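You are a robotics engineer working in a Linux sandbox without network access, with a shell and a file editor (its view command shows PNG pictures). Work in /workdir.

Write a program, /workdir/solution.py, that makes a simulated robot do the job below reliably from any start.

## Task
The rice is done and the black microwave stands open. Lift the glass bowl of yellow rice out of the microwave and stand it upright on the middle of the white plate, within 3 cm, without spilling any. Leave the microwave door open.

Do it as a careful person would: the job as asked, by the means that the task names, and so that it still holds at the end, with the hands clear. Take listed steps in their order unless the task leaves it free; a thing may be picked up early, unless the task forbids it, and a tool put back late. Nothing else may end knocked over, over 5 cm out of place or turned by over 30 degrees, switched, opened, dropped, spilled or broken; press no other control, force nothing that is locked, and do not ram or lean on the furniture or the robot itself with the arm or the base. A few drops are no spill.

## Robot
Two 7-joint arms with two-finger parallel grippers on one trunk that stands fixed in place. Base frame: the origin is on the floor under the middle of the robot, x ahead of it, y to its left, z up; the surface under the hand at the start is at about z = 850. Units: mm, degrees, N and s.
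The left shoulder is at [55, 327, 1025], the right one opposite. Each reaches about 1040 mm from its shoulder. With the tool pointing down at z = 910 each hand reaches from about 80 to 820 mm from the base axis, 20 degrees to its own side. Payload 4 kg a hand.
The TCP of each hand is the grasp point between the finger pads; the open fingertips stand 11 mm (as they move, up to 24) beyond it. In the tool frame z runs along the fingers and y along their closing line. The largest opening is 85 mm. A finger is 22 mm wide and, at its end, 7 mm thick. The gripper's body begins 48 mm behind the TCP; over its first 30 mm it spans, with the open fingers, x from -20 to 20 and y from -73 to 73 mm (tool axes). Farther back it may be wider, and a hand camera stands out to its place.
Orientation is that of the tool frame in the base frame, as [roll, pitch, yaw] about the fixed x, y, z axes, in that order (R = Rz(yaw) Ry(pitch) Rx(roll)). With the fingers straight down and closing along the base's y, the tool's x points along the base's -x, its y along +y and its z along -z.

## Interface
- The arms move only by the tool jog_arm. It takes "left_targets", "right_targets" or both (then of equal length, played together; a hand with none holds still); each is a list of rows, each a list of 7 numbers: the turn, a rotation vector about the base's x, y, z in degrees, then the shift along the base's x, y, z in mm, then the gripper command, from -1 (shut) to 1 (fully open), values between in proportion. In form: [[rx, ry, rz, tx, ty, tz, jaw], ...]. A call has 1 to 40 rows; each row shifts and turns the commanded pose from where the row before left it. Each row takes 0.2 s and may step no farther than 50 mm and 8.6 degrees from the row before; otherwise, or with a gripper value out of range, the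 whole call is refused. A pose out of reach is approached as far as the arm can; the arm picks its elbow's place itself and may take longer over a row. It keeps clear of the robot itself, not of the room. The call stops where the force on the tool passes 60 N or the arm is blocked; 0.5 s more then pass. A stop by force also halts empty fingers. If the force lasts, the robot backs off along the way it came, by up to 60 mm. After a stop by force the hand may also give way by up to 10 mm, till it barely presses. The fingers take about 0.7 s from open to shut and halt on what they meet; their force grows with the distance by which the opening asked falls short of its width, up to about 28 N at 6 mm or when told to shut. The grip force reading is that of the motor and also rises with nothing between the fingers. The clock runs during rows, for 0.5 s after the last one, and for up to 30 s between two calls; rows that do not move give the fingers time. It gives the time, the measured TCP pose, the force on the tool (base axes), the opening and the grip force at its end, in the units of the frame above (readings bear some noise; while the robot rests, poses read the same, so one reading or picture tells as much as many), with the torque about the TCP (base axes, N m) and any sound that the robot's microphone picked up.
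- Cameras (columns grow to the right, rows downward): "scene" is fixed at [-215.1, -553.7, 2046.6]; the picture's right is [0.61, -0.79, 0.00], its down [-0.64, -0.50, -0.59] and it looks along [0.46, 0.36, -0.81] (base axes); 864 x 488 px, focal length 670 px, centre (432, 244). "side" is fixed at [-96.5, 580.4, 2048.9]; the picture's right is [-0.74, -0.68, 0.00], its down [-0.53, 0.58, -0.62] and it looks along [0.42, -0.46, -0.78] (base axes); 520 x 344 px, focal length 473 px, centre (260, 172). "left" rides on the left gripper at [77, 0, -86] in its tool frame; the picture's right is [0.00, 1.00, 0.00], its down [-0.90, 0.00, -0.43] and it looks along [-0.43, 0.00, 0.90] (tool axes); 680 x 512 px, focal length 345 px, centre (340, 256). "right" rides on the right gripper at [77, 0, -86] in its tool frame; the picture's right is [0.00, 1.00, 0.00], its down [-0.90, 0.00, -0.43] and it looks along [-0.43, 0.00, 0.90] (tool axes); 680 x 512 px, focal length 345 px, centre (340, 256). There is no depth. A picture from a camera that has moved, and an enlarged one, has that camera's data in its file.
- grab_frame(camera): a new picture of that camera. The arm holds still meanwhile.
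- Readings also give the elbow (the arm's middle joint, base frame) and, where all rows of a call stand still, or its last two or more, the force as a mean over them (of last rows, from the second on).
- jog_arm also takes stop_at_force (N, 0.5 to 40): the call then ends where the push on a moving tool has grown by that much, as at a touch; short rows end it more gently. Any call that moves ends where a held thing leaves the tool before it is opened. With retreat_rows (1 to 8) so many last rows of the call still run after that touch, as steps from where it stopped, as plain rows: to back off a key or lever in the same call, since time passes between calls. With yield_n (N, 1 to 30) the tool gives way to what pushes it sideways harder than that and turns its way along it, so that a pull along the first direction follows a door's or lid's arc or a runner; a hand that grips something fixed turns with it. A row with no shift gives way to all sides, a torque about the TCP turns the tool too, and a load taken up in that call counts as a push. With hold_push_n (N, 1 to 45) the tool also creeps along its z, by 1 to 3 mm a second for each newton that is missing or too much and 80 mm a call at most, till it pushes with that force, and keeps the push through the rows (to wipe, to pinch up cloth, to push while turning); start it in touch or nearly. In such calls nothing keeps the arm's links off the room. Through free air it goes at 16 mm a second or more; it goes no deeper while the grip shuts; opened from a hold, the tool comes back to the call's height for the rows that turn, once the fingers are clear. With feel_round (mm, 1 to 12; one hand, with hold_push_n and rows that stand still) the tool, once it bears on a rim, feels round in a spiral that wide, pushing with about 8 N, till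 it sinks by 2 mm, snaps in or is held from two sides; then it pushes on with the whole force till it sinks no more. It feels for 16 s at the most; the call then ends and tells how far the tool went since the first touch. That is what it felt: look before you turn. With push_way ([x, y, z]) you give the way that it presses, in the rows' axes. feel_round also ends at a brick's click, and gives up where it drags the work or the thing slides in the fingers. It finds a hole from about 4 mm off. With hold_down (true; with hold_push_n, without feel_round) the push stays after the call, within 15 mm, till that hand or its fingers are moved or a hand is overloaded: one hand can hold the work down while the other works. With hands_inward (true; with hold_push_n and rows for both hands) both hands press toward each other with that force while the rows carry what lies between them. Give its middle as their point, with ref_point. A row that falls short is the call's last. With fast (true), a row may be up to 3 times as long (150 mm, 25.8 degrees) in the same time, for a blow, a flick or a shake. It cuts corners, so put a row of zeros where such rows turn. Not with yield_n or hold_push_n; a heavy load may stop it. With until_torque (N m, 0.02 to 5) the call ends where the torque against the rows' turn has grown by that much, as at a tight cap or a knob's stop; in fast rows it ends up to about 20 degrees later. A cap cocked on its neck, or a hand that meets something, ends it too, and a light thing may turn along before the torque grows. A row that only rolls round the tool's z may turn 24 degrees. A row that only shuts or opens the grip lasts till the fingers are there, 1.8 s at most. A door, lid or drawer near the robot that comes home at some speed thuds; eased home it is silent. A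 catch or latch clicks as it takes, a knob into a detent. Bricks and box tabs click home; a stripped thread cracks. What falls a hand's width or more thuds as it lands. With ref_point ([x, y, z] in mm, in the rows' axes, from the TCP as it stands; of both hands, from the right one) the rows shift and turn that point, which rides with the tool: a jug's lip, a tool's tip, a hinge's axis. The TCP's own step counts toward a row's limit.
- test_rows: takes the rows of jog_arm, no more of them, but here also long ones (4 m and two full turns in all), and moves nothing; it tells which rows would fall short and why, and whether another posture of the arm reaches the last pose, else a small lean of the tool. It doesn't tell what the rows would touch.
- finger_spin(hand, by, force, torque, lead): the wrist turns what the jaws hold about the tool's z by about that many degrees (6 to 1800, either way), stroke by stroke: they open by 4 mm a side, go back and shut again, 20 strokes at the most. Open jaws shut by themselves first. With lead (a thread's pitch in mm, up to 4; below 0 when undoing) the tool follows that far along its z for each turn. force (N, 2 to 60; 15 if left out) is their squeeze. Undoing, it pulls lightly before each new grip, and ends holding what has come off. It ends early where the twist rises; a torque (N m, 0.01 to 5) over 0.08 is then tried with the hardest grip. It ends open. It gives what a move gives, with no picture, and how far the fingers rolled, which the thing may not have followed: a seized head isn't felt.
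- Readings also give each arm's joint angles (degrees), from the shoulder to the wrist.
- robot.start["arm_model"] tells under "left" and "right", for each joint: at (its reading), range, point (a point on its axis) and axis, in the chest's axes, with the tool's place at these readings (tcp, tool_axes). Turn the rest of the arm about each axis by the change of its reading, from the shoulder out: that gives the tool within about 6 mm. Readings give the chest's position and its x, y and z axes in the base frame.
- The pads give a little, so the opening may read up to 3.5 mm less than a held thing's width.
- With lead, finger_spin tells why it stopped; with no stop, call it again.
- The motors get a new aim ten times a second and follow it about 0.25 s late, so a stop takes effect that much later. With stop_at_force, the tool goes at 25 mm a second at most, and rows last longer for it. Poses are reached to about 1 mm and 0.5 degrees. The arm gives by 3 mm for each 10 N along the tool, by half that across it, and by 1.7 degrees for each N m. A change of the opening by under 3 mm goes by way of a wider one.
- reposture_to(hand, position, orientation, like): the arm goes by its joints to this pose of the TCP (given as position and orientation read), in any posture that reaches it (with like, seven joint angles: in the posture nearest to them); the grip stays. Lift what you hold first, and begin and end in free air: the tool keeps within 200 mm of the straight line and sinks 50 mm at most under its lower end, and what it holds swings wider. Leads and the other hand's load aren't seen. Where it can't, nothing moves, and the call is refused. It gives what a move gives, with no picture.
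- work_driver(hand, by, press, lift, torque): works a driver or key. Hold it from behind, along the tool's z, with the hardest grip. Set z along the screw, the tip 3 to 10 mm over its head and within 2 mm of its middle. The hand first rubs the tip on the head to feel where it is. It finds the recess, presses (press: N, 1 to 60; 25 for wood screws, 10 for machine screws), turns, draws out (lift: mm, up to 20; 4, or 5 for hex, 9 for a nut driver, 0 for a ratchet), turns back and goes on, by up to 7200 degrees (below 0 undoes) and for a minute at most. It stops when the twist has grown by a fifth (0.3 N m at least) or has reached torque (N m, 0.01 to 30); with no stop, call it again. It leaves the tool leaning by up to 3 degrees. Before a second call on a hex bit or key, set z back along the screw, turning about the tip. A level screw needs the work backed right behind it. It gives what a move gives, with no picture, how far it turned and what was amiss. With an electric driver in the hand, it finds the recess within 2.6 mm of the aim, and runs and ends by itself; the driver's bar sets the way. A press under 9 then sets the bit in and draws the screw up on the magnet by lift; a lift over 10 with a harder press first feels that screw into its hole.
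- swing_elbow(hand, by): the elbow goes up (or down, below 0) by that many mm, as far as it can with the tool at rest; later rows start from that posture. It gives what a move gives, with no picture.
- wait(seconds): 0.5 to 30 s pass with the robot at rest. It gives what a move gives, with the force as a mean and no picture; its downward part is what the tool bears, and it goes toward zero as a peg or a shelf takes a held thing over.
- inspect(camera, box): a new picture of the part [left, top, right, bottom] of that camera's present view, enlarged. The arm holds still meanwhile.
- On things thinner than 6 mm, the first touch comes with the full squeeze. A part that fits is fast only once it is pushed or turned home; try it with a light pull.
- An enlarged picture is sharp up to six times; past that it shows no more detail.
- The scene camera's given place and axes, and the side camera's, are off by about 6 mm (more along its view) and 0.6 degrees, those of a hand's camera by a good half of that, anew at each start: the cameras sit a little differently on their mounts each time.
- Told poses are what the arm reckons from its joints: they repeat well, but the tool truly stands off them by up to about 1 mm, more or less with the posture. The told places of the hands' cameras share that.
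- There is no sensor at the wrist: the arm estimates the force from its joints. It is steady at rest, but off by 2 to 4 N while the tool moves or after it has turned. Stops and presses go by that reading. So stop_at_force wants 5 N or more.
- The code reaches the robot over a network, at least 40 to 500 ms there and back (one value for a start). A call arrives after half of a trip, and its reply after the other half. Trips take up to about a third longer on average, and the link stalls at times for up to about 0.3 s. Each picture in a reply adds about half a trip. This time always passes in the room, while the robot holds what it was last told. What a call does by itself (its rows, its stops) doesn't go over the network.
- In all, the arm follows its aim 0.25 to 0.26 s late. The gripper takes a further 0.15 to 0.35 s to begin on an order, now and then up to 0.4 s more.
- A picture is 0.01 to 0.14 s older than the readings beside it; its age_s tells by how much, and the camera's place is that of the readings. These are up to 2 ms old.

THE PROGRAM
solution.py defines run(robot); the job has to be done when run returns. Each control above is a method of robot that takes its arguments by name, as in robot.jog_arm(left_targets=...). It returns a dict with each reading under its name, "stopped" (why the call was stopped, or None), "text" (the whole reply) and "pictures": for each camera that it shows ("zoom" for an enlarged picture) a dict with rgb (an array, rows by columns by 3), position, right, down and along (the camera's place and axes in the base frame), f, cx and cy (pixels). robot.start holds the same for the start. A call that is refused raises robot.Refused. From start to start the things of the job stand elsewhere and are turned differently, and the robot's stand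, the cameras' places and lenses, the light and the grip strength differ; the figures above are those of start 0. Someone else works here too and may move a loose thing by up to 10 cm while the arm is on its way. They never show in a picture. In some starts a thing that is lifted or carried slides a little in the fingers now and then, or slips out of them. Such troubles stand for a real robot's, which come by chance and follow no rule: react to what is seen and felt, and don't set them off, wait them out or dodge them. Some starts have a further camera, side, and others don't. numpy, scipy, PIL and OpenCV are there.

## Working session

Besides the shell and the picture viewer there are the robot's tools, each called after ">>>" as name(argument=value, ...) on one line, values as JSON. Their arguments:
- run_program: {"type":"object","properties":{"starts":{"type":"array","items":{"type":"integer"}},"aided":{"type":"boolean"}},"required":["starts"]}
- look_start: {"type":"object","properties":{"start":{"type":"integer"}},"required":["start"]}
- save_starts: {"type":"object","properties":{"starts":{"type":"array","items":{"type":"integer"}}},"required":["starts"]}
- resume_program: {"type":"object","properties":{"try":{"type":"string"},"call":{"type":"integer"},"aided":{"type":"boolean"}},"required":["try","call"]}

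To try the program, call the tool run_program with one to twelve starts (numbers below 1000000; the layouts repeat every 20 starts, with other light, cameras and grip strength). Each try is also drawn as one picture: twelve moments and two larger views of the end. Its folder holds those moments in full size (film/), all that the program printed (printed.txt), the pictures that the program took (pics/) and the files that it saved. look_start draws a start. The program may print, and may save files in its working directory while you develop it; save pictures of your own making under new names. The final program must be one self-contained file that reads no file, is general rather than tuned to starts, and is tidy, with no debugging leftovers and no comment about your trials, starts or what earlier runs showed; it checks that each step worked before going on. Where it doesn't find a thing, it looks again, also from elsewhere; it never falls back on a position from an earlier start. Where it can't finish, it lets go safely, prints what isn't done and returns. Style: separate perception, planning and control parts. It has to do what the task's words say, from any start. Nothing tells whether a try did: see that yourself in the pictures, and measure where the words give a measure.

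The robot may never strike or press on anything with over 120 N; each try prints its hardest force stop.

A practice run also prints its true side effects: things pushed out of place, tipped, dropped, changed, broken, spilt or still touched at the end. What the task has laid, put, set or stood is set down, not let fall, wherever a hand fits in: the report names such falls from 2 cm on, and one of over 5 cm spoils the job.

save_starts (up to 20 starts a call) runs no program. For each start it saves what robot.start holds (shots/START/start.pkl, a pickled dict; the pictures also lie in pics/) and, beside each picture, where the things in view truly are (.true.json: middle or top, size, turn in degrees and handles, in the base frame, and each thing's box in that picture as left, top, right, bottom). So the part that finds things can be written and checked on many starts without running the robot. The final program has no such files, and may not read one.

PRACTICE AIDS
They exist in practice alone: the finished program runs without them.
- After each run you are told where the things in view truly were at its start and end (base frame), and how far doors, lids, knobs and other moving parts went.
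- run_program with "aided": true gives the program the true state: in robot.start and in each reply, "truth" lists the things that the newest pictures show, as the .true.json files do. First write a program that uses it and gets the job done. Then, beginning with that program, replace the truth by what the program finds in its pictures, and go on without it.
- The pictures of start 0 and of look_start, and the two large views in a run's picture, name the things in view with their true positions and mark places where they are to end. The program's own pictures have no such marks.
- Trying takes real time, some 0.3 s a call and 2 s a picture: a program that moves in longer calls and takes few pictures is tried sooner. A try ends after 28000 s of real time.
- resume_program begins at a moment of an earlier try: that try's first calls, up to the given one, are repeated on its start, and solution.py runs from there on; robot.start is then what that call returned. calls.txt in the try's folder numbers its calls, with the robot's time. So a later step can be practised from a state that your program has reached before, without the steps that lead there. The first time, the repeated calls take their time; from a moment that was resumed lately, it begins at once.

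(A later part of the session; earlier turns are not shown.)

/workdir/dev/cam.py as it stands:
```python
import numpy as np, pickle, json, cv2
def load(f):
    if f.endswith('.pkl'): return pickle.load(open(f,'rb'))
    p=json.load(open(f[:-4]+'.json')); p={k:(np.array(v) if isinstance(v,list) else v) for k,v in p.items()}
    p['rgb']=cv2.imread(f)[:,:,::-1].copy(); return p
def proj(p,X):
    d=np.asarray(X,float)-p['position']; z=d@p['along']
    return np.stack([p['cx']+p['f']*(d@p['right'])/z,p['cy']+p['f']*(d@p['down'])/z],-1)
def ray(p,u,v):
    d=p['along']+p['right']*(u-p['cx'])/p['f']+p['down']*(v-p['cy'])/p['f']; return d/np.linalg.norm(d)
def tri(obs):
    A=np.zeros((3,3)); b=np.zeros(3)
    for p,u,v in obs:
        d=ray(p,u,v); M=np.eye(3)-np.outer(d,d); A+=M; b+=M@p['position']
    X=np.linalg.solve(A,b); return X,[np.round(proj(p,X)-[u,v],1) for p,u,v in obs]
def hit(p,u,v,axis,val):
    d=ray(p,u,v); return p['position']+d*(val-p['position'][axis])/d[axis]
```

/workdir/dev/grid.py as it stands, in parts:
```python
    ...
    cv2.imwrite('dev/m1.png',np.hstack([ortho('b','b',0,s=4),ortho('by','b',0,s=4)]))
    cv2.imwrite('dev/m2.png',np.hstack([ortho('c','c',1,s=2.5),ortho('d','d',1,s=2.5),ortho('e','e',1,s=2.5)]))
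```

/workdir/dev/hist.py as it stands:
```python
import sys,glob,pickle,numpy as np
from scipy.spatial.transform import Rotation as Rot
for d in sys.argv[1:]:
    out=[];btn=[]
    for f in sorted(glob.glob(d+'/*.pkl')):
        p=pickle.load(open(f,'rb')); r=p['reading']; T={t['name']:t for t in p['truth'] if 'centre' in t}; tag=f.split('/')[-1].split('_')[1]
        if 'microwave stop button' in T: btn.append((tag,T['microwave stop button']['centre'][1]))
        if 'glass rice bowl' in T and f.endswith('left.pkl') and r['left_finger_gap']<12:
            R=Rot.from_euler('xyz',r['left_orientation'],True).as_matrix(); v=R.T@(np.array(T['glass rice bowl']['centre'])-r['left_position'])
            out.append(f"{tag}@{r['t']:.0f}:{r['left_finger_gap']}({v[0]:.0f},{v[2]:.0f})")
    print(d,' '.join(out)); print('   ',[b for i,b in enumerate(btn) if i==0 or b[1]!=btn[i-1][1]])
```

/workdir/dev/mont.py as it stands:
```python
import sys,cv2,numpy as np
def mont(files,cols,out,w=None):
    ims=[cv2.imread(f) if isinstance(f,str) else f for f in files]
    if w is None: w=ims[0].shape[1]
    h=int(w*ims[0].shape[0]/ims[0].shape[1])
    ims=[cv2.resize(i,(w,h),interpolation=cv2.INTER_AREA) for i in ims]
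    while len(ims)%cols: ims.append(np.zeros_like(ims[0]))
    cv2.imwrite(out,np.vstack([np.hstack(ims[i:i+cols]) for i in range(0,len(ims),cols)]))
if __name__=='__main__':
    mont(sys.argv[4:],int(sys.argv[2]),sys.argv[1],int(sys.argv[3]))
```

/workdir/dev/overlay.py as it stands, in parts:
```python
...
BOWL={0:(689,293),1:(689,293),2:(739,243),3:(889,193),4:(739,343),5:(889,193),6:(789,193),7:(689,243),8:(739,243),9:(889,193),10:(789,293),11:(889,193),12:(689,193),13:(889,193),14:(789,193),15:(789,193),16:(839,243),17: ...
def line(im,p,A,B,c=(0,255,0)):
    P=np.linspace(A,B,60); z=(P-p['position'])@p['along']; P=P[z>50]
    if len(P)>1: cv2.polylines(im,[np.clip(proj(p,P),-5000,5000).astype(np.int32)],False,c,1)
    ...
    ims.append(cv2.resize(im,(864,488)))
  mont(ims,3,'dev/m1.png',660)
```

>>> run_program(starts=[1,4,5,6,7,8,9,10,12,13], aided=true)

```text
start 1: the program ran to its end; ended at 74 s after 46 calls; force stops 0; side effects: none; picture: runs/009_start1/film.png
truly, at the start (base frame, mm): side plate top [297.0, -319.0, 856.0], turned -89.0 degrees; mug middle [501.0, -487.0, 899.0], turned -90.0 degrees; microwave door middle [313.0, 518.0, 997.0], turned to 95.0 degrees (shut 0.0, open 100.0); counter mat middle [676.0, -344.0, 851.0], its own corners [[475.0, -43.0, 851.0], [477.0, -639.0, 851.0], [879.0, -642.0, 851.0], [877.0, -46.0, 851.0]], 100% lying open; side plate middle [297.0, -319.0, 860.0], turned -89.0 degrees; microwave stop button middle [495.0, 52.0, 961.0], slid to -0.0 (shut 0.0, open 1.0); glass turntable middle [689.0, 293.0, 910.0], turned -90.0 degrees; turntable carrier middle [689.0, 293.0, 899.0], turned to -0.0 degrees (shut 0.0, open 90.0); microwave medium power button middle [495.0, 31.0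, 1043.0], slid to -0.0 (shut 0.0, open 1.0); microwave high power button middle [495.0, 3.0, 1043.0], slid to -0.0 (shut 0.0, open 1.0); microwave 10 s button middle [495.0, 10.0, 994.0], slid to -0.0 (shut 0.0, open 1.0); microwave start button middle [495.0, 10.0, 961.0], slid to -0.0 (shut 0.0, open 1.0); microwave middle [681.0, 244.0, 990.0], turned -90.0 degrees
truly, at the end (base frame, mm): glass rice bowl middle [621.0, 264.0, 937.0], turned -71.0 degrees; side plate top [297.0, -319.0, 856.0], turned -89.0 degrees; microwave low power button middle [495.0, 60.0, 1043.0], slid to -0.0 (shut 0.0, open 1.0); microwave 1 min button middle [495.0, 53.0, 994.0], slid to -0.0 (shut 0.0, open 1.0); glass turntable middle [689.0, 293.0, 910.0], turned -90.0 degrees; microwave stop button middle [495.0, 53.0, 961.0], slid to -0.0 (shut 0.0, open 1.0); turntable carrier middle [689.0, 293.0, 899.0], turned to 0.0 degrees (shut 0.0, open 90.0); microwave middle [681.0, 245.0, 990.0], turned -90.0 degrees; side plate middle [297.0, -319.0, 860.0], turned -89.0 degrees; microwave medium power button middle [495.0, 32.0, 1043.0], slid to -0.0 (shut 0.0, open 1.0); microwave 10 s button middle [495.0, 11.0, 994.0], slid to -0.0 (shut 0.0, open 1.0); microwave start button middle [495.0, 11.0, 961.0], slid to -0.0 (shut 0.0, open 1.0); microwave high power button middle [495.0, 4.0, 1043.0], slid to -0.0 (shut 0.0, open 1.0); microwave door middle [313.0, 518.0, 997.0], turned to 95.0 degrees (shut 0.0, open 100.0); mug middle [501.0, -487.0, 899.0], turned -90.0 degrees
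truly, parts that move: microwave door turns from 0 (shut) to 100 (open) degrees: 95 at the start, 95 to 95 on the way, 95 at the end; microwave stop button slides from 0 (shut) to 1 (open) mm: -0 at the start, -0 to -0 on the way, -0 at the end; turntable carrier turns from 0 (shut) to 90 (open) degrees: -0 at the start, -0 to -0 on the way, 0 at the end; microwave medium power button slides from 0 (shut) to 1 (open) mm: -0 at the start, -0 to -0 on the way, -0 at the end; microwave high power button slides from 0 (shut) to 1 (open) mm: -0 at the start, -0 to -0 on the way, -0 at the end; microwave 10 s button slides from 0 (shut) to 1 (open) mm: -0 at the start, -0 to -0 on the way, -0 at the end; microwave start button slides from 0 (shut) to 1 (open) mm: -0 at the start, -0 to -0 on the way, -0 at the end; microwave low power button slides from 0 (shut) to 1 (open) mm: -0 at the start, -0 to -0 on the way, -0 at the end
FAIL exit stopped in row 12 (left hand): the held thing left the tool; the commanded pose is now the measured one 72.3

start 4: the program ran to its end; ended at 88 s after 59 calls; force stops 0; side effects: none; picture: runs/009_start4/film.png
truly, at the start (base frame, mm): glass rice bowl middle [739.0, 343.0, 937.0], turned -90.0 degrees; side plate top [375.0, -341.0, 856.0], turned 2.0 degrees; microwave door middle [363.0, 568.0, 997.0], turned to 95.0 degrees (shut 0.0, open 100.0); microwave high power button middle [545.0, 53.0, 1043.0], slid to -0.0 (shut 0.0, open 1.0); side plate middle [375.0, -341.0, 860.0], turned 2.0 degrees; microwave 10 s button middle [545.0, 60.0, 994.0], slid to -0.0 (shut 0.0, open 1.0); microwave medium power button middle [545.0, 81.0, 1043.0], slid to -0.0 (shut 0.0, open 1.0); microwave start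 button middle [545.0, 60.0, 961.0], slid to -0.0 (shut 0.0, open 1.0); microwave low power button middle [545.0, 109.0, 1043.0], slid to -0.0 (shut 0.0, open 1.0); microwave 1 min button middle [545.0, 102.0, 994.0], slid to -0.0 (shut 0.0, open 1.0); microwave stop button middle [545.0, 102.0, 961.0], slid to -0.0 (shut 0.0, open 1.0); mug middle [551.0, -437.0, 899.0], turned -90.0 degrees
truly, at the end (base frame, mm): glass rice bowl middle [375.0, -342.0, 884.0], turned -143.0 degrees; side plate top [375.0, -341.0, 856.0], turned 2.0 degrees; side plate middle [375.0, -341.0, 860.0], turned 2.0 degrees; mug middle [551.0, -437.0, 899.0], turned -90.0 degrees; microwave high power button middle [545.0, 53.0, 1043.0], slid to -0.0 (shut 0.0, open 1.0); microwave 10 s button middle [545.0, 60.0, 994.0], slid to -0.0 (shut 0.0, open 1.0); microwave start button middle [545.0, 60.0, 961.0], slid to -0.0 (shut 0.0, open 1.0); microwave medium power button middle [545.0, 81.0, 1043.0], slid to -0.0 (shut 0.0, open 1.0); microwave 1 min button middle [545.0, 102.0, 994.0], slid to -0.0 (shut 0.0, open 1.0); microwave stop button middle [545.0, 102.0, 961.0], slid to -0.0 (shut 0.0, open 1.0); microwave low power button middle [545.0, 109.0, 1043.0], slid to -0.0 (shut 0.0, open 1.0); counter mat middle [725.0, -295.0, 851.0], its own corners [[525.0, 6.0, 851.0], [527.0, -589.0, 851.0], [929.0, -592.0, 851.0], [927.0, 4.0, 851.0]], 100% lying open; torn sachet corner middle [288.0, 15.0, 639.0], turned -86.0 degrees
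truly, parts that move: microwave door turns from 0 (shut) to 100 (open) degrees: 95 at the start, 95 to 95 on the way, 95 at the end; microwave high power button slides from 0 (shut) to 1 (open) mm: -0 at the start, -0 to -0 on the way, -0 at the end; microwave 10 s button slides from 0 (shut) to 1 (open) mm: -0 at the start, -0 to -0 on the way, -0 at the end; microwave medium power button slides from 0 (shut) to 1 (open) mm: -0 at the start, -0 to -0 on the way, -0 at the end; microwave start button slides from 0 (shut) to 1 (open) mm: -0 at the start, -0 to -0 on the way, -0 at the end; microwave low power button slides from 0 (shut) to 1 (open) mm: -0 at the start, -0 to -0 on the way, -0 at the end; microwave 1 min button slides from 0 (shut) to 1 (open) mm: -0 at the start, -0 to -0 on the way, -0 at the end; microwave stop button slides from 0 (shut) to 1 (open) mm: -0 at the start, -0 to -0 on the way, -0 at the end

start 5: the program ran to its end; ended at 71 s after 49 calls; force stops 0; side effects: none; picture: runs/009_start5/film.png
truly, at the start (base frame, mm): glass rice bowl middle [889.0, 193.0, 937.0], turned -90.0 degrees; side plate top [507.0, -201.0, 856.0], turned 178.0 degrees; microwave door middle [513.0, 418.0, 997.0], turned to 95.0 degrees (shut 0.0, open 100.0); microwave low power button middle [695.0, -41.0, 1043.0], slid to -0.0 (shut 0.0, open 1.0); microwave medium power button middle [695.0, -69.0, 1043.0], slid to -0.0 (shut 0.0, open 1.0); microwave 1 min button middle [695.0, -48.0, 994.0], slid to -0.0 (shut 0.0, open 1.0); microwave stop button middle [695.0, -48.0, 961.0], slid to -0.0 (shut 0.0, open 1.0); side plate middle [507.0, -201.0, 860.0], turned 178.0 degrees; microwave high power button middle [695.0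, -97.0, 1043.0], slid to -0.0 (shut 0.0, open 1.0); microwave 10 s button middle [695.0, -90.0, 994.0], slid to -0.0 (shut 0.0, open 1.0); microwave start button middle [695.0, -90.0, 961.0], slid to -0.0 (shut 0.0, open 1.0)
truly, at the end (base frame, mm): glass rice bowl middle [507.0, -202.0, 884.0], turned -121.0 degrees; side plate top [507.0, -201.0, 856.0], turned 178.0 degrees; side plate middle [507.0, -201.0, 860.0], turned 178.0 degrees; microwave 10 s button middle [695.0, -90.0, 994.0], slid to -0.0 (shut 0.0, open 1.0); microwave start button middle [695.0, -90.0, 961.0], slid to -0.0 (shut 0.0, open 1.0); microwave high power button middle [695.0, -97.0, 1043.0], slid to -0.0 (shut 0.0, open 1.0); microwave 1 min button middle [695.0, -48.0, 994.0], slid to -0.0 (shut 0.0, open 1.0); microwave stop button middle [695.0, -48.0, 961.0], slid to -0.0 (shut 0.0, open 1.0); microwave medium power button middle [695.0, -69.0, 1043.0], slid to -0.0 (shut 0.0, open 1.0); microwave low power button middle [695.0, -41.0, 1043.0], slid to -0.0 (shut 0.0, open 1.0); mug middle [701.0, -587.0, 899.0], turned -90.0 degrees
truly, parts that move: microwave door turns from 0 (shut) to 100 (open) degrees: 95 at the start, 95 to 95 on the way, 95 at the end; microwave low power button slides from 0 (shut) to 1 (open) mm: -0 at the start, -0 to -0 on the way, -0 at the end; microwave medium power button slides from 0 (shut) to 1 (open) mm: -0 at the start, -0 to -0 on the way, -0 at the end; microwave 1 min button slides from 0 (shut) to 1 (open) mm: -0 at the start, -0 to -0 on the way, -0 at the end; microwave stop button slides from 0 (shut) to 1 (open) mm: -0 at the start, -0 to -0 on the way, -0 at the end; microwave high power button slides from 0 (shut) to 1 (open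) mm: -0 at the start, -0 to -0 on the way, -0 at the end; microwave 10 s button slides from 0 (shut) to 1 (open) mm: -0 at the start, -0 to -0 on the way, -0 at the end; microwave start button slides from 0 (shut) to 1 (open) mm: -0 at the start, -0 to -0 on the way, -0 at the end

start 6: the program ran to its end; ended at 76 s after 49 calls; force stops 0; side effects: none; picture: runs/009_start6/film.png
truly, at the start (base frame, mm): glass rice bowl middle [789.0, 193.0, 937.0], turned -90.0 degrees; side plate top [426.0, -241.0, 856.0], turned 159.0 degrees; microwave high power button middle [595.0, -97.0, 1043.0], slid to -0.0 (shut 0.0, open 1.0); microwave medium power button middle [595.0, -69.0, 1043.0], slid to -0.0 (shut 0.0, open 1.0); microwave low power button middle [595.0, -41.0, 1043.0], slid to -0.0 (shut 0.0, open 1.0); microwave 10 s button middle [595.0, -90.0, 994.0], slid to -0.0 (shut 0.0, open 1.0); microwave 1 min button middle [595.0, -48.0, 994.0], slid to -0.0 (shut 0.0, open 1.0); microwave start button middle [595.0, -90.0, 961.0], slid to -0.0 (shut 0.0, open 1.0); microwave stop button middle [595.0, -48.0, 961.0], slid to -0.0 (shut 0.0, open 1.0); side plate middle [426.0, -241.0, 860.0], turned 159.0 degrees; microwave door middle [413.0, 418.0, 997.0], turned to 95.0 degrees (shut 0.0, open 100.0)
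truly, at the end (base frame, mm): glass rice bowl middle [426.0, -241.0, 884.0], turned -129.0 degrees; side plate top [426.0, -241.0, 856.0], turned 159.0 degrees; side plate middle [426.0, -241.0, 860.0], turned 159.0 degrees; microwave 10 s button middle [595.0, -90.0, 994.0], slid to -0.0 (shut 0.0, open 1.0); microwave start button middle [595.0, -90.0, 961.0], slid to -0.0 (shut 0.0, open 1.0); microwave high power button middle [595.0, -97.0, 1043.0], slid to -0.0 (shut 0.0, open 1.0); microwave medium power button middle [595.0, -69.0, 1043.0], slid to -0.0 (shut 0.0, open 1.0); microwave 1 min button middle [595.0, -48.0, 994.0], slid to -0.0 (shut 0.0, open 1.0); microwave stop button middle [595.0, -48.0, 961.0], slid to -0.0 (shut 0.0, open 1.0); microwave low power button middle [595.0, -41.0, 1043.0], slid to -0.0 (shut 0.0, open 1.0); mug middle [601.0, -587.0, 899.0], turned -90.0 degrees
truly, parts that move: microwave high power button slides from 0 (shut) to 1 (open) mm: -0 at the start, -0 to -0 on the way, -0 at the end; microwave medium power button slides from 0 (shut) to 1 (open) mm: -0 at the start, -0 to -0 on the way, -0 at the end; microwave low power button slides from 0 (shut) to 1 (open) mm: -0 at the start, -0 to -0 on the way, -0 at the end; microwave 10 s button slides from 0 (shut) to 1 (open) mm: -0 at the start, -0 to -0 on the way, -0 at the end; microwave 1 min button slides from 0 (shut) to 1 (open) mm: -0 at the start, -0 to -0 on the way, -0 at the end; microwave start button slides from 0 (shut) to 1 (open) mm: -0 at the start, -0 to -0 on the way, -0 at the end; microwave stop button slides from 0 (shut) to 1 (open) mm: -0 at the start, -0 to -0 on the way, -0 at the end; microwave door turns from 0 (shut) to 100 (open) degrees: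 95 at the start, 95 to 95 on the way, 95 at the end

start 7: the program ran to its end; ended at 113 s after 60 calls; force stops 0; side effects: none; picture: runs/009_start7/film.png
truly, at the start (base frame, mm): side plate top [467.0, -177.0, 857.0], turned 179.0 degrees; microwave door middle [313.0, 468.0, 997.0], turned to 95.0 degrees (shut 0.0, open 100.0); side plate middle [467.0, -177.0, 861.0], turned 179.0 degrees; mug middle [500.0, -537.0, 899.0], turned -90.0 degrees; counter mat middle [676.0, -395.0, 851.0], its own corners [[475.0, -94.0, 851.0], [477.0, -689.0, 851.0], [879.0, -692.0, 851.0], [877.0, -96.0, 851.0]], 100% lying open; microwave high power button middle [495.0, -47.0, 1043.0], slid to -0.0 (shut 0.0, open 1.0); microwave 10 s button middle [495.0, -40.0, 994.0], slid to -0.0 (shut 0.0, open 1.0); microwave start button middle [495.0, -40.0, 961.0], slid to -0.0 (shut 0.0, open 1.0); microwave medium power button middle [495.0, -19.0, 1043.0], slid to -0.0 (shut 0.0, open 1.0); glass turntable middle [689.0, 243.0, 910.0], turned -90.0 degrees; microwave 1 min button middle [495.0, 2.0, 994.0], slid to -0.0 (shut 0.0, open 1.0); microwave stop button middle [495.0, 2.0, 961.0], slid to -0.0 (shut 0.0, open 1.0); turntable carrier middle [689.0, 243.0, 899.0], turned to -0.0 degrees (shut 0.0, open 90.0); microwave low power button middle [495.0, 9.0, 1043.0], slid to -0.0 (shut 0.0, open 1.0); microwave middle [681.0, 194.0, 990.0], turned -90.0 degrees
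truly, at the end (base frame, mm): glass rice bowl middle [466.0, -178.0, 885.0], turned -123.0 degrees; side plate top [467.0, -177.0, 857.0], turned 179.0 degrees; microwave 10 s button middle [495.0, -39.0, 994.0], slid to -0.0 (shut 0.0, open 1.0); microwave start button middle [495.0, -39.0, 961.0], slid to -0.0 (shut 0.0, open 1.0); microwave high power button middle [495.0, -46.0, 1043.0], slid to -0.0 (shut 0.0, open 1.0); microwave medium power button middle [495.0, -18.0, 1043.0], slid to -0.0 (shut 0.0, open 1.0); microwave 1 min button middle [495.0, 3.0, 994.0], slid to -0.0 (shut 0.0, open 1.0); microwave stop button middle [495.0, 3.0, 961.0], slid to -0.0 (shut 0.0, open 1.0); microwave low power button middle [495.0, 10.0, 1043.0], slid to -0.0 (shut 0.0, open 1.0); side plate middle [467.0, -177.0, 861.0], turned 179.0 degrees; mug middle [500.0, -537.0, 899.0], turned -90.0 degrees; counter mat middle [676.0, -395.0, 851.0], its own corners [[475.0, -94.0, 851.0], [477.0, -689.0, 851.0], [879.0, -692.0, 851.0], [877.0, -96.0, 851.0]], 100% lying open; microwave middle [681.0, 195.0, 990.0], turned -90.0 degrees
truly, parts that move: microwave door turns from 0 (shut) to 100 (open) degrees: 95 at the start, 95 to 95 on the way, 95 at the end; microwave high power button slides from 0 (shut) to 1 (open) mm: -0 at the start, -0 to -0 on the way, -0 at the end; microwave 10 s button slides from 0 (shut) to 1 (open) mm: -0 at the start, -0 to -0 on the way, -0 at the end; microwave start button slides from 0 (shut) to 1 (open) mm: -0 at the start, -0 to -0 on the way, -0 at the end; microwave medium power button slides from 0 (shut) to 1 (open) mm: -0 at the start, -0 to -0 on the way, -0 at the end; microwave 1 min button slides from 0 (shut) to 1 (open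) mm: -0 at the start, -0 to -0 on the way, -0 at the end; microwave stop button slides from 0 (shut) to 1 (open) mm: -0 at the start, -0 to -0 on the way, -0 at the end; turntable carrier turns from 0 (shut) to 90 (open) degrees: -0 at the start, -0 to -0 on the way, 0 at the end

start 8: the program ran to its end; ended at 78 s after 54 calls; force stops 0; side effects: none; picture: runs/009_start8/film.png
truly, at the start (base frame, mm): glass rice bowl middle [739.0, 243.0, 937.0], turned -90.0 degrees; side plate top [386.0, -331.0, 856.0], turned -15.0 degrees; microwave door middle [363.0, 468.0, 997.0], turned to 95.0 degrees (shut 0.0, open 100.0); microwave high power button middle [545.0, -47.0, 1043.0], slid to -0.0 (shut 0.0, open 1.0); microwave medium power button middle [545.0, -19.0, 1043.0], slid to -0.0 (shut 0.0, open 1.0); glass turntable middle [739.0, 243.0, 910.0], turned -90.0 degrees; turntable carrier middle [739.0, 243.0, 899.0], turned to -0.0 degrees (shut 0.0, open 90.0); microwave 10 s button middle [545.0, -40.0, 994.0], slid to -0.0 (shut 0.0, open 1.0); microwave low power button middle [545.0, 9.0, 1043.0], slid to -0.0 (shut 0.0, open 1.0); microwave start button middle [545.0, -40.0, 961.0], slid to -0.0 (shut 0.0, open 1.0); microwave 1 min button middle [545.0, 2.0, 994.0], slid to -0.0 (shut 0.0, open 1.0); microwave stop button middle [545.0, 2.0, 961.0], slid to -0.0 (shut 0.0, open 1.0); side plate middle [386.0, -331.0, 860.0], turned -15.0 degrees; microwave middle [731.0, 194.0, 990.0], turned -90.0 degrees
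truly, at the end (base frame, mm): glass rice bowl middle [386.0, -332.0, 884.0], turned -135.0 degrees; side plate top [386.0, -331.0, 856.0], turned -15.0 degrees; side plate middle [386.0, -331.0, 860.0], turned -15.0 degrees; microwave 10 s button middle [545.0, -39.0, 994.0], slid to -0.0 (shut 0.0, open 1.0); microwave start button middle [545.0, -39.0, 961.0], slid to -0.0 (shut 0.0, open 1.0); microwave high power button middle [545.0, -46.0, 1043.0], slid to -0.0 (shut 0.0, open 1.0); microwave medium power button middle [545.0, -18.0, 1043.0], slid to -0.0 (shut 0.0, open 1.0); mug middle [551.0, -537.0, 899.0], turned -90.0 degrees; microwave 1 min button middle [545.0, 3.0, 994.0], slid to -0.0 (shut 0.0, open 1.0); microwave stop button middle [545.0, 3.0, 961.0], slid to -0.0 (shut 0.0, open 1.0); microwave low power button middle [545.0, 10.0, 1043.0], slid to -0.0 (shut 0.0, open 1.0); counter mat middle [726.0, -394.0, 851.0], its own corners [[525.0, -93.0, 851.0], [527.0, -689.0, 851.0], [929.0, -692.0, 851.0], [927.0, -96.0, 851.0]], 100% lying open
truly, parts that move: microwave door turns from 0 (shut) to 100 (open) degrees: 95 at the start, 95 to 95 on the way, 95 at the end; microwave high power button slides from 0 (shut) to 1 (open) mm: -0 at the start, -0 to -0 on the way, -0 at the end; microwave medium power button slides from 0 (shut) to 1 (open) mm: -0 at the start, -0 to -0 on the way, -0 at the end; turntable carrier turns from 0 (shut) to 90 (open) degrees: -0 at the start, -0 to -0 on the way, 0 at the end; microwave 10 s button slides from 0 (shut) to 1 (open) mm: -0 at the start, -0 to -0 on the way, -0 at the end; microwave low power button slides from 0 (shut) to 1 (open) mm: -0 at the start, -0 to -0 on the way, -0 at the end;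 microwave start button slides from 0 (shut) to 1 (open) mm: -0 at the start, -0 to -0 on the way, -0 at the end; microwave 1 min button slides from 0 (shut) to 1 (open) mm: -0 at the start, -0 to -0 on the way, -0 at the end

start 9: the program ran to its end; ended at 84 s after 55 calls; force stops 0; side effects: none; picture: runs/009_start9/film.png
truly, at the start (base frame, mm): glass rice bowl middle [889.0, 193.0, 937.0], turned -90.0 degrees; side plate top [575.0, -307.0, 856.0], turned 121.0 degrees; microwave door middle [513.0, 418.0, 997.0], turned to 95.0 degrees (shut 0.0, open 100.0); microwave high power button middle [695.0, -97.0, 1043.0], slid to -0.0 (shut 0.0, open 1.0); microwave medium power button middle [695.0, -69.0, 1043.0], slid to -0.0 (shut 0.0, open 1.0); microwave low power button middle [695.0, -41.0, 1043.0], slid to -0.0 (shut 0.0, open 1.0); microwave 10 s button middle [695.0, -90.0, 994.0], slid to -0.0 (shut 0.0, open 1.0); microwave 1 min button middle [695.0, -48.0, 994.0], slid to -0.0 (shut 0.0, open 1.0); microwave start button middle [695.0, -90.0, 961.0], slid to -0.0 (shut 0.0, open 1.0); side plate middle [575.0, -307.0, 860.0], turned 121.0 degrees; microwave stop button middle [695.0, -48.0, 961.0], slid to -0.0 (shut 0.0, open 1.0)
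truly, at the end (base frame, mm): glass rice bowl middle [576.0, -308.0, 884.0], turned -122.0 degrees; side plate top [575.0, -307.0, 856.0], turned 121.0 degrees; side plate middle [575.0, -307.0, 860.0], turned 121.0 degrees; microwave 10 s button middle [695.0, -90.0, 994.0], slid to -0.0 (shut 0.0, open 1.0); microwave start button middle [695.0, -90.0, 961.0], slid to -0.0 (shut 0.0, open 1.0); microwave high power button middle [695.0, -97.0, 1043.0], slid to -0.0 (shut 0.0, open 1.0); microwave medium power button middle [695.0, -69.0, 1043.0], slid to -0.0 (shut 0.0, open 1.0); microwave 1 min button middle [695.0, -48.0, 994.0], slid to -0.0 (shut 0.0, open 1.0); microwave stop button middle [695.0, -48.0, 961.0], slid to -0.0 (shut 0.0, open 1.0); microwave low power button middle [695.0, -41.0, 1043.0], slid to -0.0 (shut 0.0, open 1.0); mug middle [701.0, -587.0, 899.0], turned -90.0 degrees; torn sachet corner middle [438.0, -135.0, 639.0], turned -86.0 degrees; counter mat middle [875.0, -445.0, 851.0], its own corners [[675.0, -144.0, 851.0], [677.0, -739.0, 851.0], [1079.0, -742.0, 851.0], [1077.0, -146.0, 851.0]], 100% lying open
truly, parts that move: microwave door turns from 0 (shut) to 100 (open) degrees: 95 at the start, 95 to 95 on the way, 95 at the end; microwave high power button slides from 0 (shut) to 1 (open) mm: -0 at the start, -0 to -0 on the way, -0 at the end; microwave medium power button slides from 0 (shut) to 1 (open) mm: -0 at the start, -0 to -0 on the way, -0 at the end; microwave low power button slides from 0 (shut) to 1 (open) mm: -0 at the start, -0 to -0 on the way, -0 at the end; microwave 10 s button slides from 0 (shut) to 1 (open) mm: -0 at the start, -0 to -0 on the way, -0 at the end; microwave 1 min button slides from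 0 (shut) to 1 (open) mm: -0 at the start, -0 to -0 on the way, -0 at the end; microwave start button slides from 0 (shut) to 1 (open) mm: -0 at the start, -0 to -0 on the way, -0 at the end; microwave stop button slides from 0 (shut) to 1 (open) mm: -0 at the start, -0 to -0 on the way, -0 at the end

start 10: the program ran to its end; ended at 93 s after 57 calls; force stops 0; side effects: none; picture: runs/009_start10/film.png
truly, at the start (base frame, mm): glass rice bowl middle [789.0, 293.0, 937.0], turned -90.0 degrees; side plate top [543.0, -299.0, 857.0], turned -79.0 degrees; microwave door middle [413.0, 518.0, 997.0], turned to 95.0 degrees (shut 0.0, open 100.0); microwave high power button middle [595.0, 3.0, 1043.0], slid to -0.0 (shut 0.0, open 1.0); microwave medium power button middle [595.0, 31.0, 1043.0], slid to -0.0 (shut 0.0, open 1.0); microwave 10 s button middle [595.0, 10.0, 994.0], slid to -0.0 (shut 0.0, open 1.0); microwave start button middle [595.0, 10.0, 961.0], slid to -0.0 (shut 0.0, open 1.0); microwave 1 min button middle [595.0, 52.0, 994.0], slid to -0.0 (shut 0.0, open 1.0); microwave stop button middle [595.0, 52.0, 961.0], slid to -0.0 (shut 0.0, open 1.0); side plate middle [543.0, -299.0, 861.0], turned -79.0 degrees
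truly, at the end (base frame, mm): glass rice bowl middle [543.0, -300.0, 885.0], turned -125.0 degrees; side plate top [543.0, -302.0, 857.0], turned -81.0 degrees; side plate middle [543.0, -302.0, 861.0], turned -81.0 degrees; mug middle [600.0, -488.0, 899.0], turned -90.0 degrees; microwave 10 s button middle [595.0, 10.0, 994.0], slid to -0.0 (shut 0.0, open 1.0); microwave high power button middle [595.0, 3.0, 1043.0], slid to -0.0 (shut 0.0, open 1.0); microwave start button middle [595.0, 10.0, 961.0], slid to -0.0 (shut 0.0, open 1.0); microwave medium power button middle [595.0, 31.0, 1043.0], slid to -0.0 (shut 0.0, open 1.0); microwave 1 min button middle [595.0, 52.0, 994.0], slid to -0.0 (shut 0.0, open 1.0); microwave stop button middle [595.0, 52.0, 961.0], slid to -0.0 (shut 0.0, open 1.0); microwave low power button middle [595.0, 59.0, 1043.0], slid to -0.0 (shut 0.0, open 1.0); counter mat middle [775.0, -345.0, 851.0], its own corners [[575.0, -44.0, 851.0], [577.0, -639.0, 851.0], [979.0, -642.0, 851.0], [977.0, -46.0, 851.0]], 100% lying open
truly, parts that move: microwave door turns from 0 (shut) to 100 (open) degrees: 95 at the start, 95 to 95 on the way, 95 at the end; microwave high power button slides from 0 (shut) to 1 (open) mm: -0 at the start, -0 to -0 on the way, -0 at the end; microwave medium power button slides from 0 (shut) to 1 (open) mm: -0 at the start, -0 to -0 on the way, -0 at the end; microwave 10 s button slides from 0 (shut) to 1 (open) mm: -0 at the start, -0 to -0 on the way, -0 at the end; microwave start button slides from 0 (shut) to 1 (open) mm: -0 at the start, -0 to -0 on the way, -0 at the end; microwave 1 min button slides from 0 (shut) to 1 (open) mm: -0 at the start, -0 to -0 on the way, -0 at the end; microwave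 stop button slides from 0 (shut) to 1 (open) mm: -0 at the start, -0 to -0 on the way, -0 at the end; microwave low power button slides from 0 (shut) to 1 (open) mm: -0 at the start, -0 to -0 on the way, -0 at the end

start 12: the program ran to its end; ended at 103 s after 58 calls; force stops 0; side effects: none; picture: runs/009_start12/film.png
truly, at the start (base frame, mm): glass rice bowl middle [689.0, 193.0, 937.0], turned -90.0 degrees; side plate top [410.0, -298.0, 856.0], turned 54.0 degrees; side plate middle [410.0, -298.0, 860.0], turned 54.0 degrees; microwave door middle [313.0, 418.0, 997.0], turned to 95.0 degrees (shut 0.0, open 100.0); microwave 10 s button middle [495.0, -90.0, 994.0], slid to -0.0 (shut 0.0, open 1.0); microwave high power button middle [495.0, -97.0, 1043.0], slid to -0.0 (shut 0.0, open 1.0); counter mat middle [676.0, -444.0, 851.0], its own corners [[475.0, -143.0, 851.0], [477.0, -739.0, 851.0], [879.0, -742.0, 851.0], [877.0, -146.0, 851.0]], 100% lying open; microwave start button middle [495.0, -90.0, 961.0], slid to -0.0 (shut 0.0, open 1.0); mug middle [501.0, -587.0, 899.0], turned -90.0 degrees; microwave medium power button middle [495.0, -69.0, 1043.0], slid to -0.0 (shut 0.0, open 1.0); microwave 1 min button middle [495.0, -48.0, 994.0], slid to -0.0 (shut 0.0, open 1.0); microwave stop button middle [495.0, -48.0, 961.0], slid to -0.0 (shut 0.0, open 1.0); microwave low power button middle [495.0, -41.0, 1043.0], slid to -0.0 (shut 0.0, open 1.0); glass turntable middle [689.0, 193.0, 910.0], turned -90.0 degrees; turntable carrier middle [689.0, 193.0, 899.0], turned to -0.0 degrees (shut 0.0, open 90.0); microwave middle [681.0, 144.0, 990.0], turned -90.0 degrees
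truly, at the end (base frame, mm): glass rice bowl middle [410.0, -300.0, 884.0], turned -132.0 degrees; side plate top [410.0, -298.0, 856.0], turned 54.0 degrees; side plate middle [410.0, -298.0, 860.0], turned 54.0 degrees; microwave 10 s button middle [495.0, -89.0, 994.0], slid to -0.0 (shut 0.0, open 1.0); microwave start button middle [495.0, -89.0, 961.0], slid to -0.0 (shut 0.0, open 1.0); microwave high power button middle [495.0, -96.0, 1043.0], slid to -0.0 (shut 0.0, open 1.0); microwave medium power button middle [495.0, -68.0, 1043.0], slid to -0.0 (shut 0.0, open 1.0); microwave 1 min button middle [495.0, -47.0, 994.0], slid to -0.0 (shut 0.0, open 1.0); microwave stop button middle [495.0, -47.0, 961.0], slid to -0.0 (shut 0.0, open 1.0); microwave low power button middle [495.0, -40.0, 1043.0], slid to -0.0 (shut 0.0, open 1.0); mug middle [501.0, -587.0, 899.0], turned -90.0 degrees; counter mat middle [676.0, -444.0, 851.0], its own corners [[475.0, -143.0, 851.0], [477.0, -739.0, 851.0], [879.0, -742.0, 851.0], [877.0, -146.0, 851.0]], 100% lying open
truly, parts that move: microwave door turns from 0 (shut) to 100 (open) degrees: 95 at the start, 95 to 95 on the way, 95 at the end; microwave 10 s button slides from 0 (shut) to 1 (open) mm: -0 at the start, -0 to -0 on the way, -0 at the end; microwave high power button slides from 0 (shut) to 1 (open) mm: -0 at the start, -0 to -0 on the way, -0 at the end; microwave start button slides from 0 (shut) to 1 (open) mm: -0 at the start, -0 to -0 on the way, -0 at the end; microwave medium power button slides from 0 (shut) to 1 (open) mm: -0 at the start, -0 to -0 on the way, -0 at the end; microwave 1 min button slides from 0 (shut) to 1 (open) mm: -0 at the start, -0 to -0 on the way, -0 at the end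; microwave stop button slides from 0 (shut) to 1 (open) mm: -0 at the start, -0 to -0 on the way, -0 at the end; microwave low power button slides from 0 (shut) to 1 (open) mm: -0 at the start, -0 to -0 on the way, -0 at the end

start 13: the program ran to its end; ended at 93 s after 53 calls; force stops 0; side effects: none; picture: runs/009_start13/film.png
truly, at the start (base frame, mm): glass rice bowl middle [889.0, 193.0, 937.0], turned -90.0 degrees; side plate top [668.0, -304.0, 857.0], turned 115.0 degrees; microwave door middle [513.0, 418.0, 997.0], turned to 95.0 degrees (shut 0.0, open 100.0); microwave high power button middle [695.0, -97.0, 1043.0], slid to -0.0 (shut 0.0, open 1.0); microwave medium power button middle [695.0, -69.0, 1043.0], slid to -0.0 (shut 0.0, open 1.0); microwave 10 s button middle [695.0, -90.0, 994.0], slid to -0.0 (shut 0.0, open 1.0); microwave low power button middle [695.0, -41.0, 1043.0], slid to -0.0 (shut 0.0, open 1.0); microwave 1 min button middle [695.0, -48.0, 994.0], slid to -0.0 (shut 0.0, open 1.0); microwave start button middle [695.0, -90.0, 961.0], slid to -0.0 (shut 0.0, open 1.0); microwave stop button middle [695.0, -48.0, 961.0], slid to -0.0 (shut 0.0, open 1.0); side plate middle [668.0, -304.0, 861.0], turned 115.0 degrees
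truly, at the end (base frame, mm): glass rice bowl middle [668.0, -304.0, 885.0], turned -119.0 degrees; side plate top [669.0, -304.0, 857.0], turned 115.0 degrees; side plate middle [669.0, -304.0, 861.0], turned 115.0 degrees; microwave 10 s button middle [695.0, -89.0, 994.0], slid to -0.0 (shut 0.0, open 1.0); microwave start button middle [695.0, -89.0, 961.0], slid to -0.0 (shut 0.0, open 1.0); microwave high power button middle [695.0, -96.0, 1043.0], slid to -0.0 (shut 0.0, open 1.0); microwave medium power button middle [695.0, -68.0, 1043.0], slid to -0.0 (shut 0.0, open 1.0); microwave 1 min button middle [695.0, -47.0, 994.0], slid to -0.0 (shut 0.0, open 1.0); microwave stop button middle [695.0, -47.0, 961.0], slid to -0.0 (shut 0.0, open 1.0); microwave low power button middle [695.0, -40.0, 1043.0], slid to -0.0 (shut 0.0, open 1.0); mug middle [698.0, -588.0, 899.0], turned -90.0 degrees; counter mat middle [876.0, -444.0, 851.0], its own corners [[675.0, -143.0, 851.0], [677.0, -739.0, 851.0], [1079.0, -742.0, 851.0], [1077.0, -146.0, 851.0]], 100% lying open; microwave middle [881.0, 145.0, 990.0], turned -90.0 degrees
truly, parts that move: microwave door turns from 0 (shut) to 100 (open) degrees: 95 at the start, 95 to 95 on the way, 95 at the end; microwave high power button slides from 0 (shut) to 1 (open) mm: -0 at the start, -0 to -0 on the way, -0 at the end; microwave medium power button slides from 0 (shut) to 1 (open) mm: -0 at the start, -0 to -0 on the way, -0 at the end; microwave 10 s button slides from 0 (shut) to 1 (open) mm: -0 at the start, -0 to -0 on the way, -0 at the end; microwave low power button slides from 0 (shut) to 1 (open) mm: -0 at the start, -0 to -0 on the way, -0 at the end; microwave 1 min button slides from 0 (shut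) to 1 (open) mm: -0 at the start, -0 to -0 on the way, -0 at the end; microwave start button slides from 0 (shut) to 1 (open) mm: -0 at the start, -0 to -0 on the way, -0 at the end; microwave stop button slides from 0 (shut) to 1 (open) mm: -0 at the start, -0 to -0 on the way, -0 at the end
```

```bash
cd /workdir; python3 dev/hist.py runs/009_* | grep -v '^   '; python3 - <<'E'
import glob,pickle,numpy as np
for d in ['runs/009_start10','runs/009_start13','runs/009_start7','runs/009_start1']:
    o=[]
    for f in sorted(glob.glob(d+'/*.pkl')):
        p=pickle.load(open(f,'rb')); T={t['name']:t for t in p['truth'] if 'centre' in t}
        if 'side plate' in T and (not o or o[-1][1]!=T['side plate']['centre']): o.append((f.split('/')[-1],T['side plate']['centre']))
    print(d,o)
E
```

```text
runs/009_start1 shut@68:6.5(36,26) lift@69:5.1(40,33)
runs/009_start10 shut@65:6.5(36,27) lift@66:6.5(38,29) exit@70:6.5(38,30) carry@74:6.5(39,29) carry@76:6.5(39,30) carry@79:6.5(38,30) carry@82:6.5(38,29) down@88:6.5(37,28)
runs/009_start12 shut@64:6.9(35,26) lift@66:6.9(36,29) exit@71:6.9(36,29) carry@77:6.9(37,28) carry@81:6.9(37,29) carry@85:6.9(37,29) carry@88:6.9(36,28) down@95:6.9(37,29)
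runs/009_start13 shut@60:6.8(35,27) lift@62:6.8(36,29) exit@67:6.8(36,29) carry@70:6.8(37,29) carry@74:6.8(37,29) carry@77:6.8(36,28) carry@79:6.8(36,29) down@86:6.8(37,29)
runs/009_start4 shut@58:6.8(37,25) lift@59:6.5(39,28) exit@63:6.5(38,28) carry@66:6.5(38,28) carry@69:6.5(37,28) carry@72:6.5(39,28) carry@75:6.5(39,28) carry@77:6.5(39,27) down@83:6.5(39,28)
runs/009_start5 shut@48:6.4(35,28) lift@50:6.4(37,29) exit@53:6.4(36,29) carry@56:6.4(37,29) carry@59:6.4(37,30) carry@61:6.4(36,29) down@66:6.4(37,30)
runs/009_start6 shut@50:6.8(35,27) lift@52:6.8(36,28) exit@56:6.8(36,28) carry@59:6.8(36,28) carry@62:6.8(36,28) carry@65:6.8(37,28) down@70:6.8(37,28)
runs/009_start7 shut@81:6.8(35,27) lift@83:6.8(37,29) exit@87:6.8(37,29) carry@92:6.8(37,29) carry@95:6.8(36,30) carry@99:6.8(37,29) down@105:6.8(36,29)
runs/009_start8 shut@48:6.8(35,27) lift@49:6.8(37,29) exit@54:6.8(37,29) carry@57:6.8(37,29) carry@60:6.8(37,29) carry@63:6.8(37,29) carry@66:6.8(37,29) down@72:6.8(36,29)
runs/009_start9 shut@56:6.8(34,28) lift@58:6.8(36,31) exit@62:6.8(37,30) carry@65:6.8(37,30) carry@68:6.8(37,31) carry@71:6.8(36,31) carry@72:6.8(36,31) down@78:6.8(36,31)
runs/009_start10 [('01_ready_left.pkl', [543.0, -299.0, 861.0]), ('19_down_left.pkl', [543.0, -302.0, 861.0])]
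runs/009_start13 [('05_wide_right.pkl', [668.0, -304.0, 861.0]), ('19_down_left.pkl', [669.0, -304.0, 861.0])]
runs/009_start7 [('01_ready_left.pkl', [467.0, -177.0, 861.0])]
runs/009_start1 [('01_ready_left.pkl', [297.0, -319.0, 860.0])]
```

```bash
cd /workdir; cat > dev/data.py <<'E'
import glob,pickle,numpy as np
from overlay import BOWL
def pics(pattern,runs=('008','009')):
    for r in runs:
        for f in sorted(glob.glob(f'/workdir/runs/{r}_start*/{pattern}.pkl')):
            p=pickle.load(open(f,'rb')); p['file']=f[14:]; p['start']=int(f.split('start')[1].split('/')[0]); p['T']={t['name']:t for t in p['truth'] if 'centre' in t}; p['side']=f[:-4].split('_')[-1]
            yield p
E
cat > dev/t7.py <<'E'
from data import *; from cam import *; from mont import mont
Y,Z=np.meshgrid(np.arange(260,-340,-0.5),np.arange(1160,830,-0.5)); acc=[]
for p in list(pics('*look_left'))+list(pics('*ready_left')):
    bx,by=BOWL[p['start']%20]; uv=proj(p,np.stack([np.full_like(Y,bx-161),Y+by,Z],-1)).astype(np.float32)
    im=cv2.remap(p['rgb'],uv[...,0]-.5,uv[...,1]-.5,cv2.INTER_LINEAR).astype(np.float32); acc.append(im)
m=np.percentile(acc,60,axis=0); m=(255*(m/m.max())**0.6).astype(np.uint8)[:,:,::-1].copy()
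for y in range(250,-340,-50): cv2.putText(m,str(y),(int((260-y)*2),655),0,0.4,(0,255,0)); cv2.line(m,(int((260-y)*2),630),(int((260-y)*2),645),(0,255,0))
for z in range(850,1160,25): cv2.putText(m,str(z),(12,int((1160-z)*2)+4),0,0.4,(0,255,0)); cv2.line(m,(0,int((1160-z)*2)),(10,int((1160-z)*2)),(0,255,0))
ims=[p['rgb'][::-1,::-1,::-1] for p in list(pics('*look_left'))[:6]]
mont(ims,3,'dev/m2.png',400); cv2.imwrite('dev/m1.png',np.vstack([m,cv2.imread('dev/m2.png')]))
g=np.percentile(acc,60,axis=0).mean(2); print('label rows',[(1160-i/2,int(g[i,400:600].mean())) for i in range(60,130,3)])
d=np.abs(np.diff(g[85:105].mean(0))); print([(260-i/2,round(float(d[i]),1)) for i in np.argsort(-d)[:8]])
E
python3 dev/t7.py
```

```text
label rows [(1130.0, 59), (1128.5, 38), (1127.0, 43), (1125.5, 61), (1124.0, 70), (1122.5, 106), (1121.0, 119), (1119.5, 117), (1118.0, 108), (1116.5, 110), (1115.0, 132), (1113.5, 129), (1112.0, 126), (1110.5, 120), (1109.0, 121), (1107.5, 128), (1106.0, 126), (1104.5, 126), (1103.0, 96), (1101.5, 67), (1100.0, 63), (1098.5, 51), (1097.0, 52), (1095.5, 48)]
[(np.float64(-85.0), 34.9), (np.float64(-84.5), 19.0), (np.float64(104.0), 14.5), (np.float64(107.0), 13.8), (np.float64(-84.0), 9.2), (np.float64(107.5), 8.1), (np.float64(106.5), 7.8), (np.float64(103.5), 7.6)]
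```

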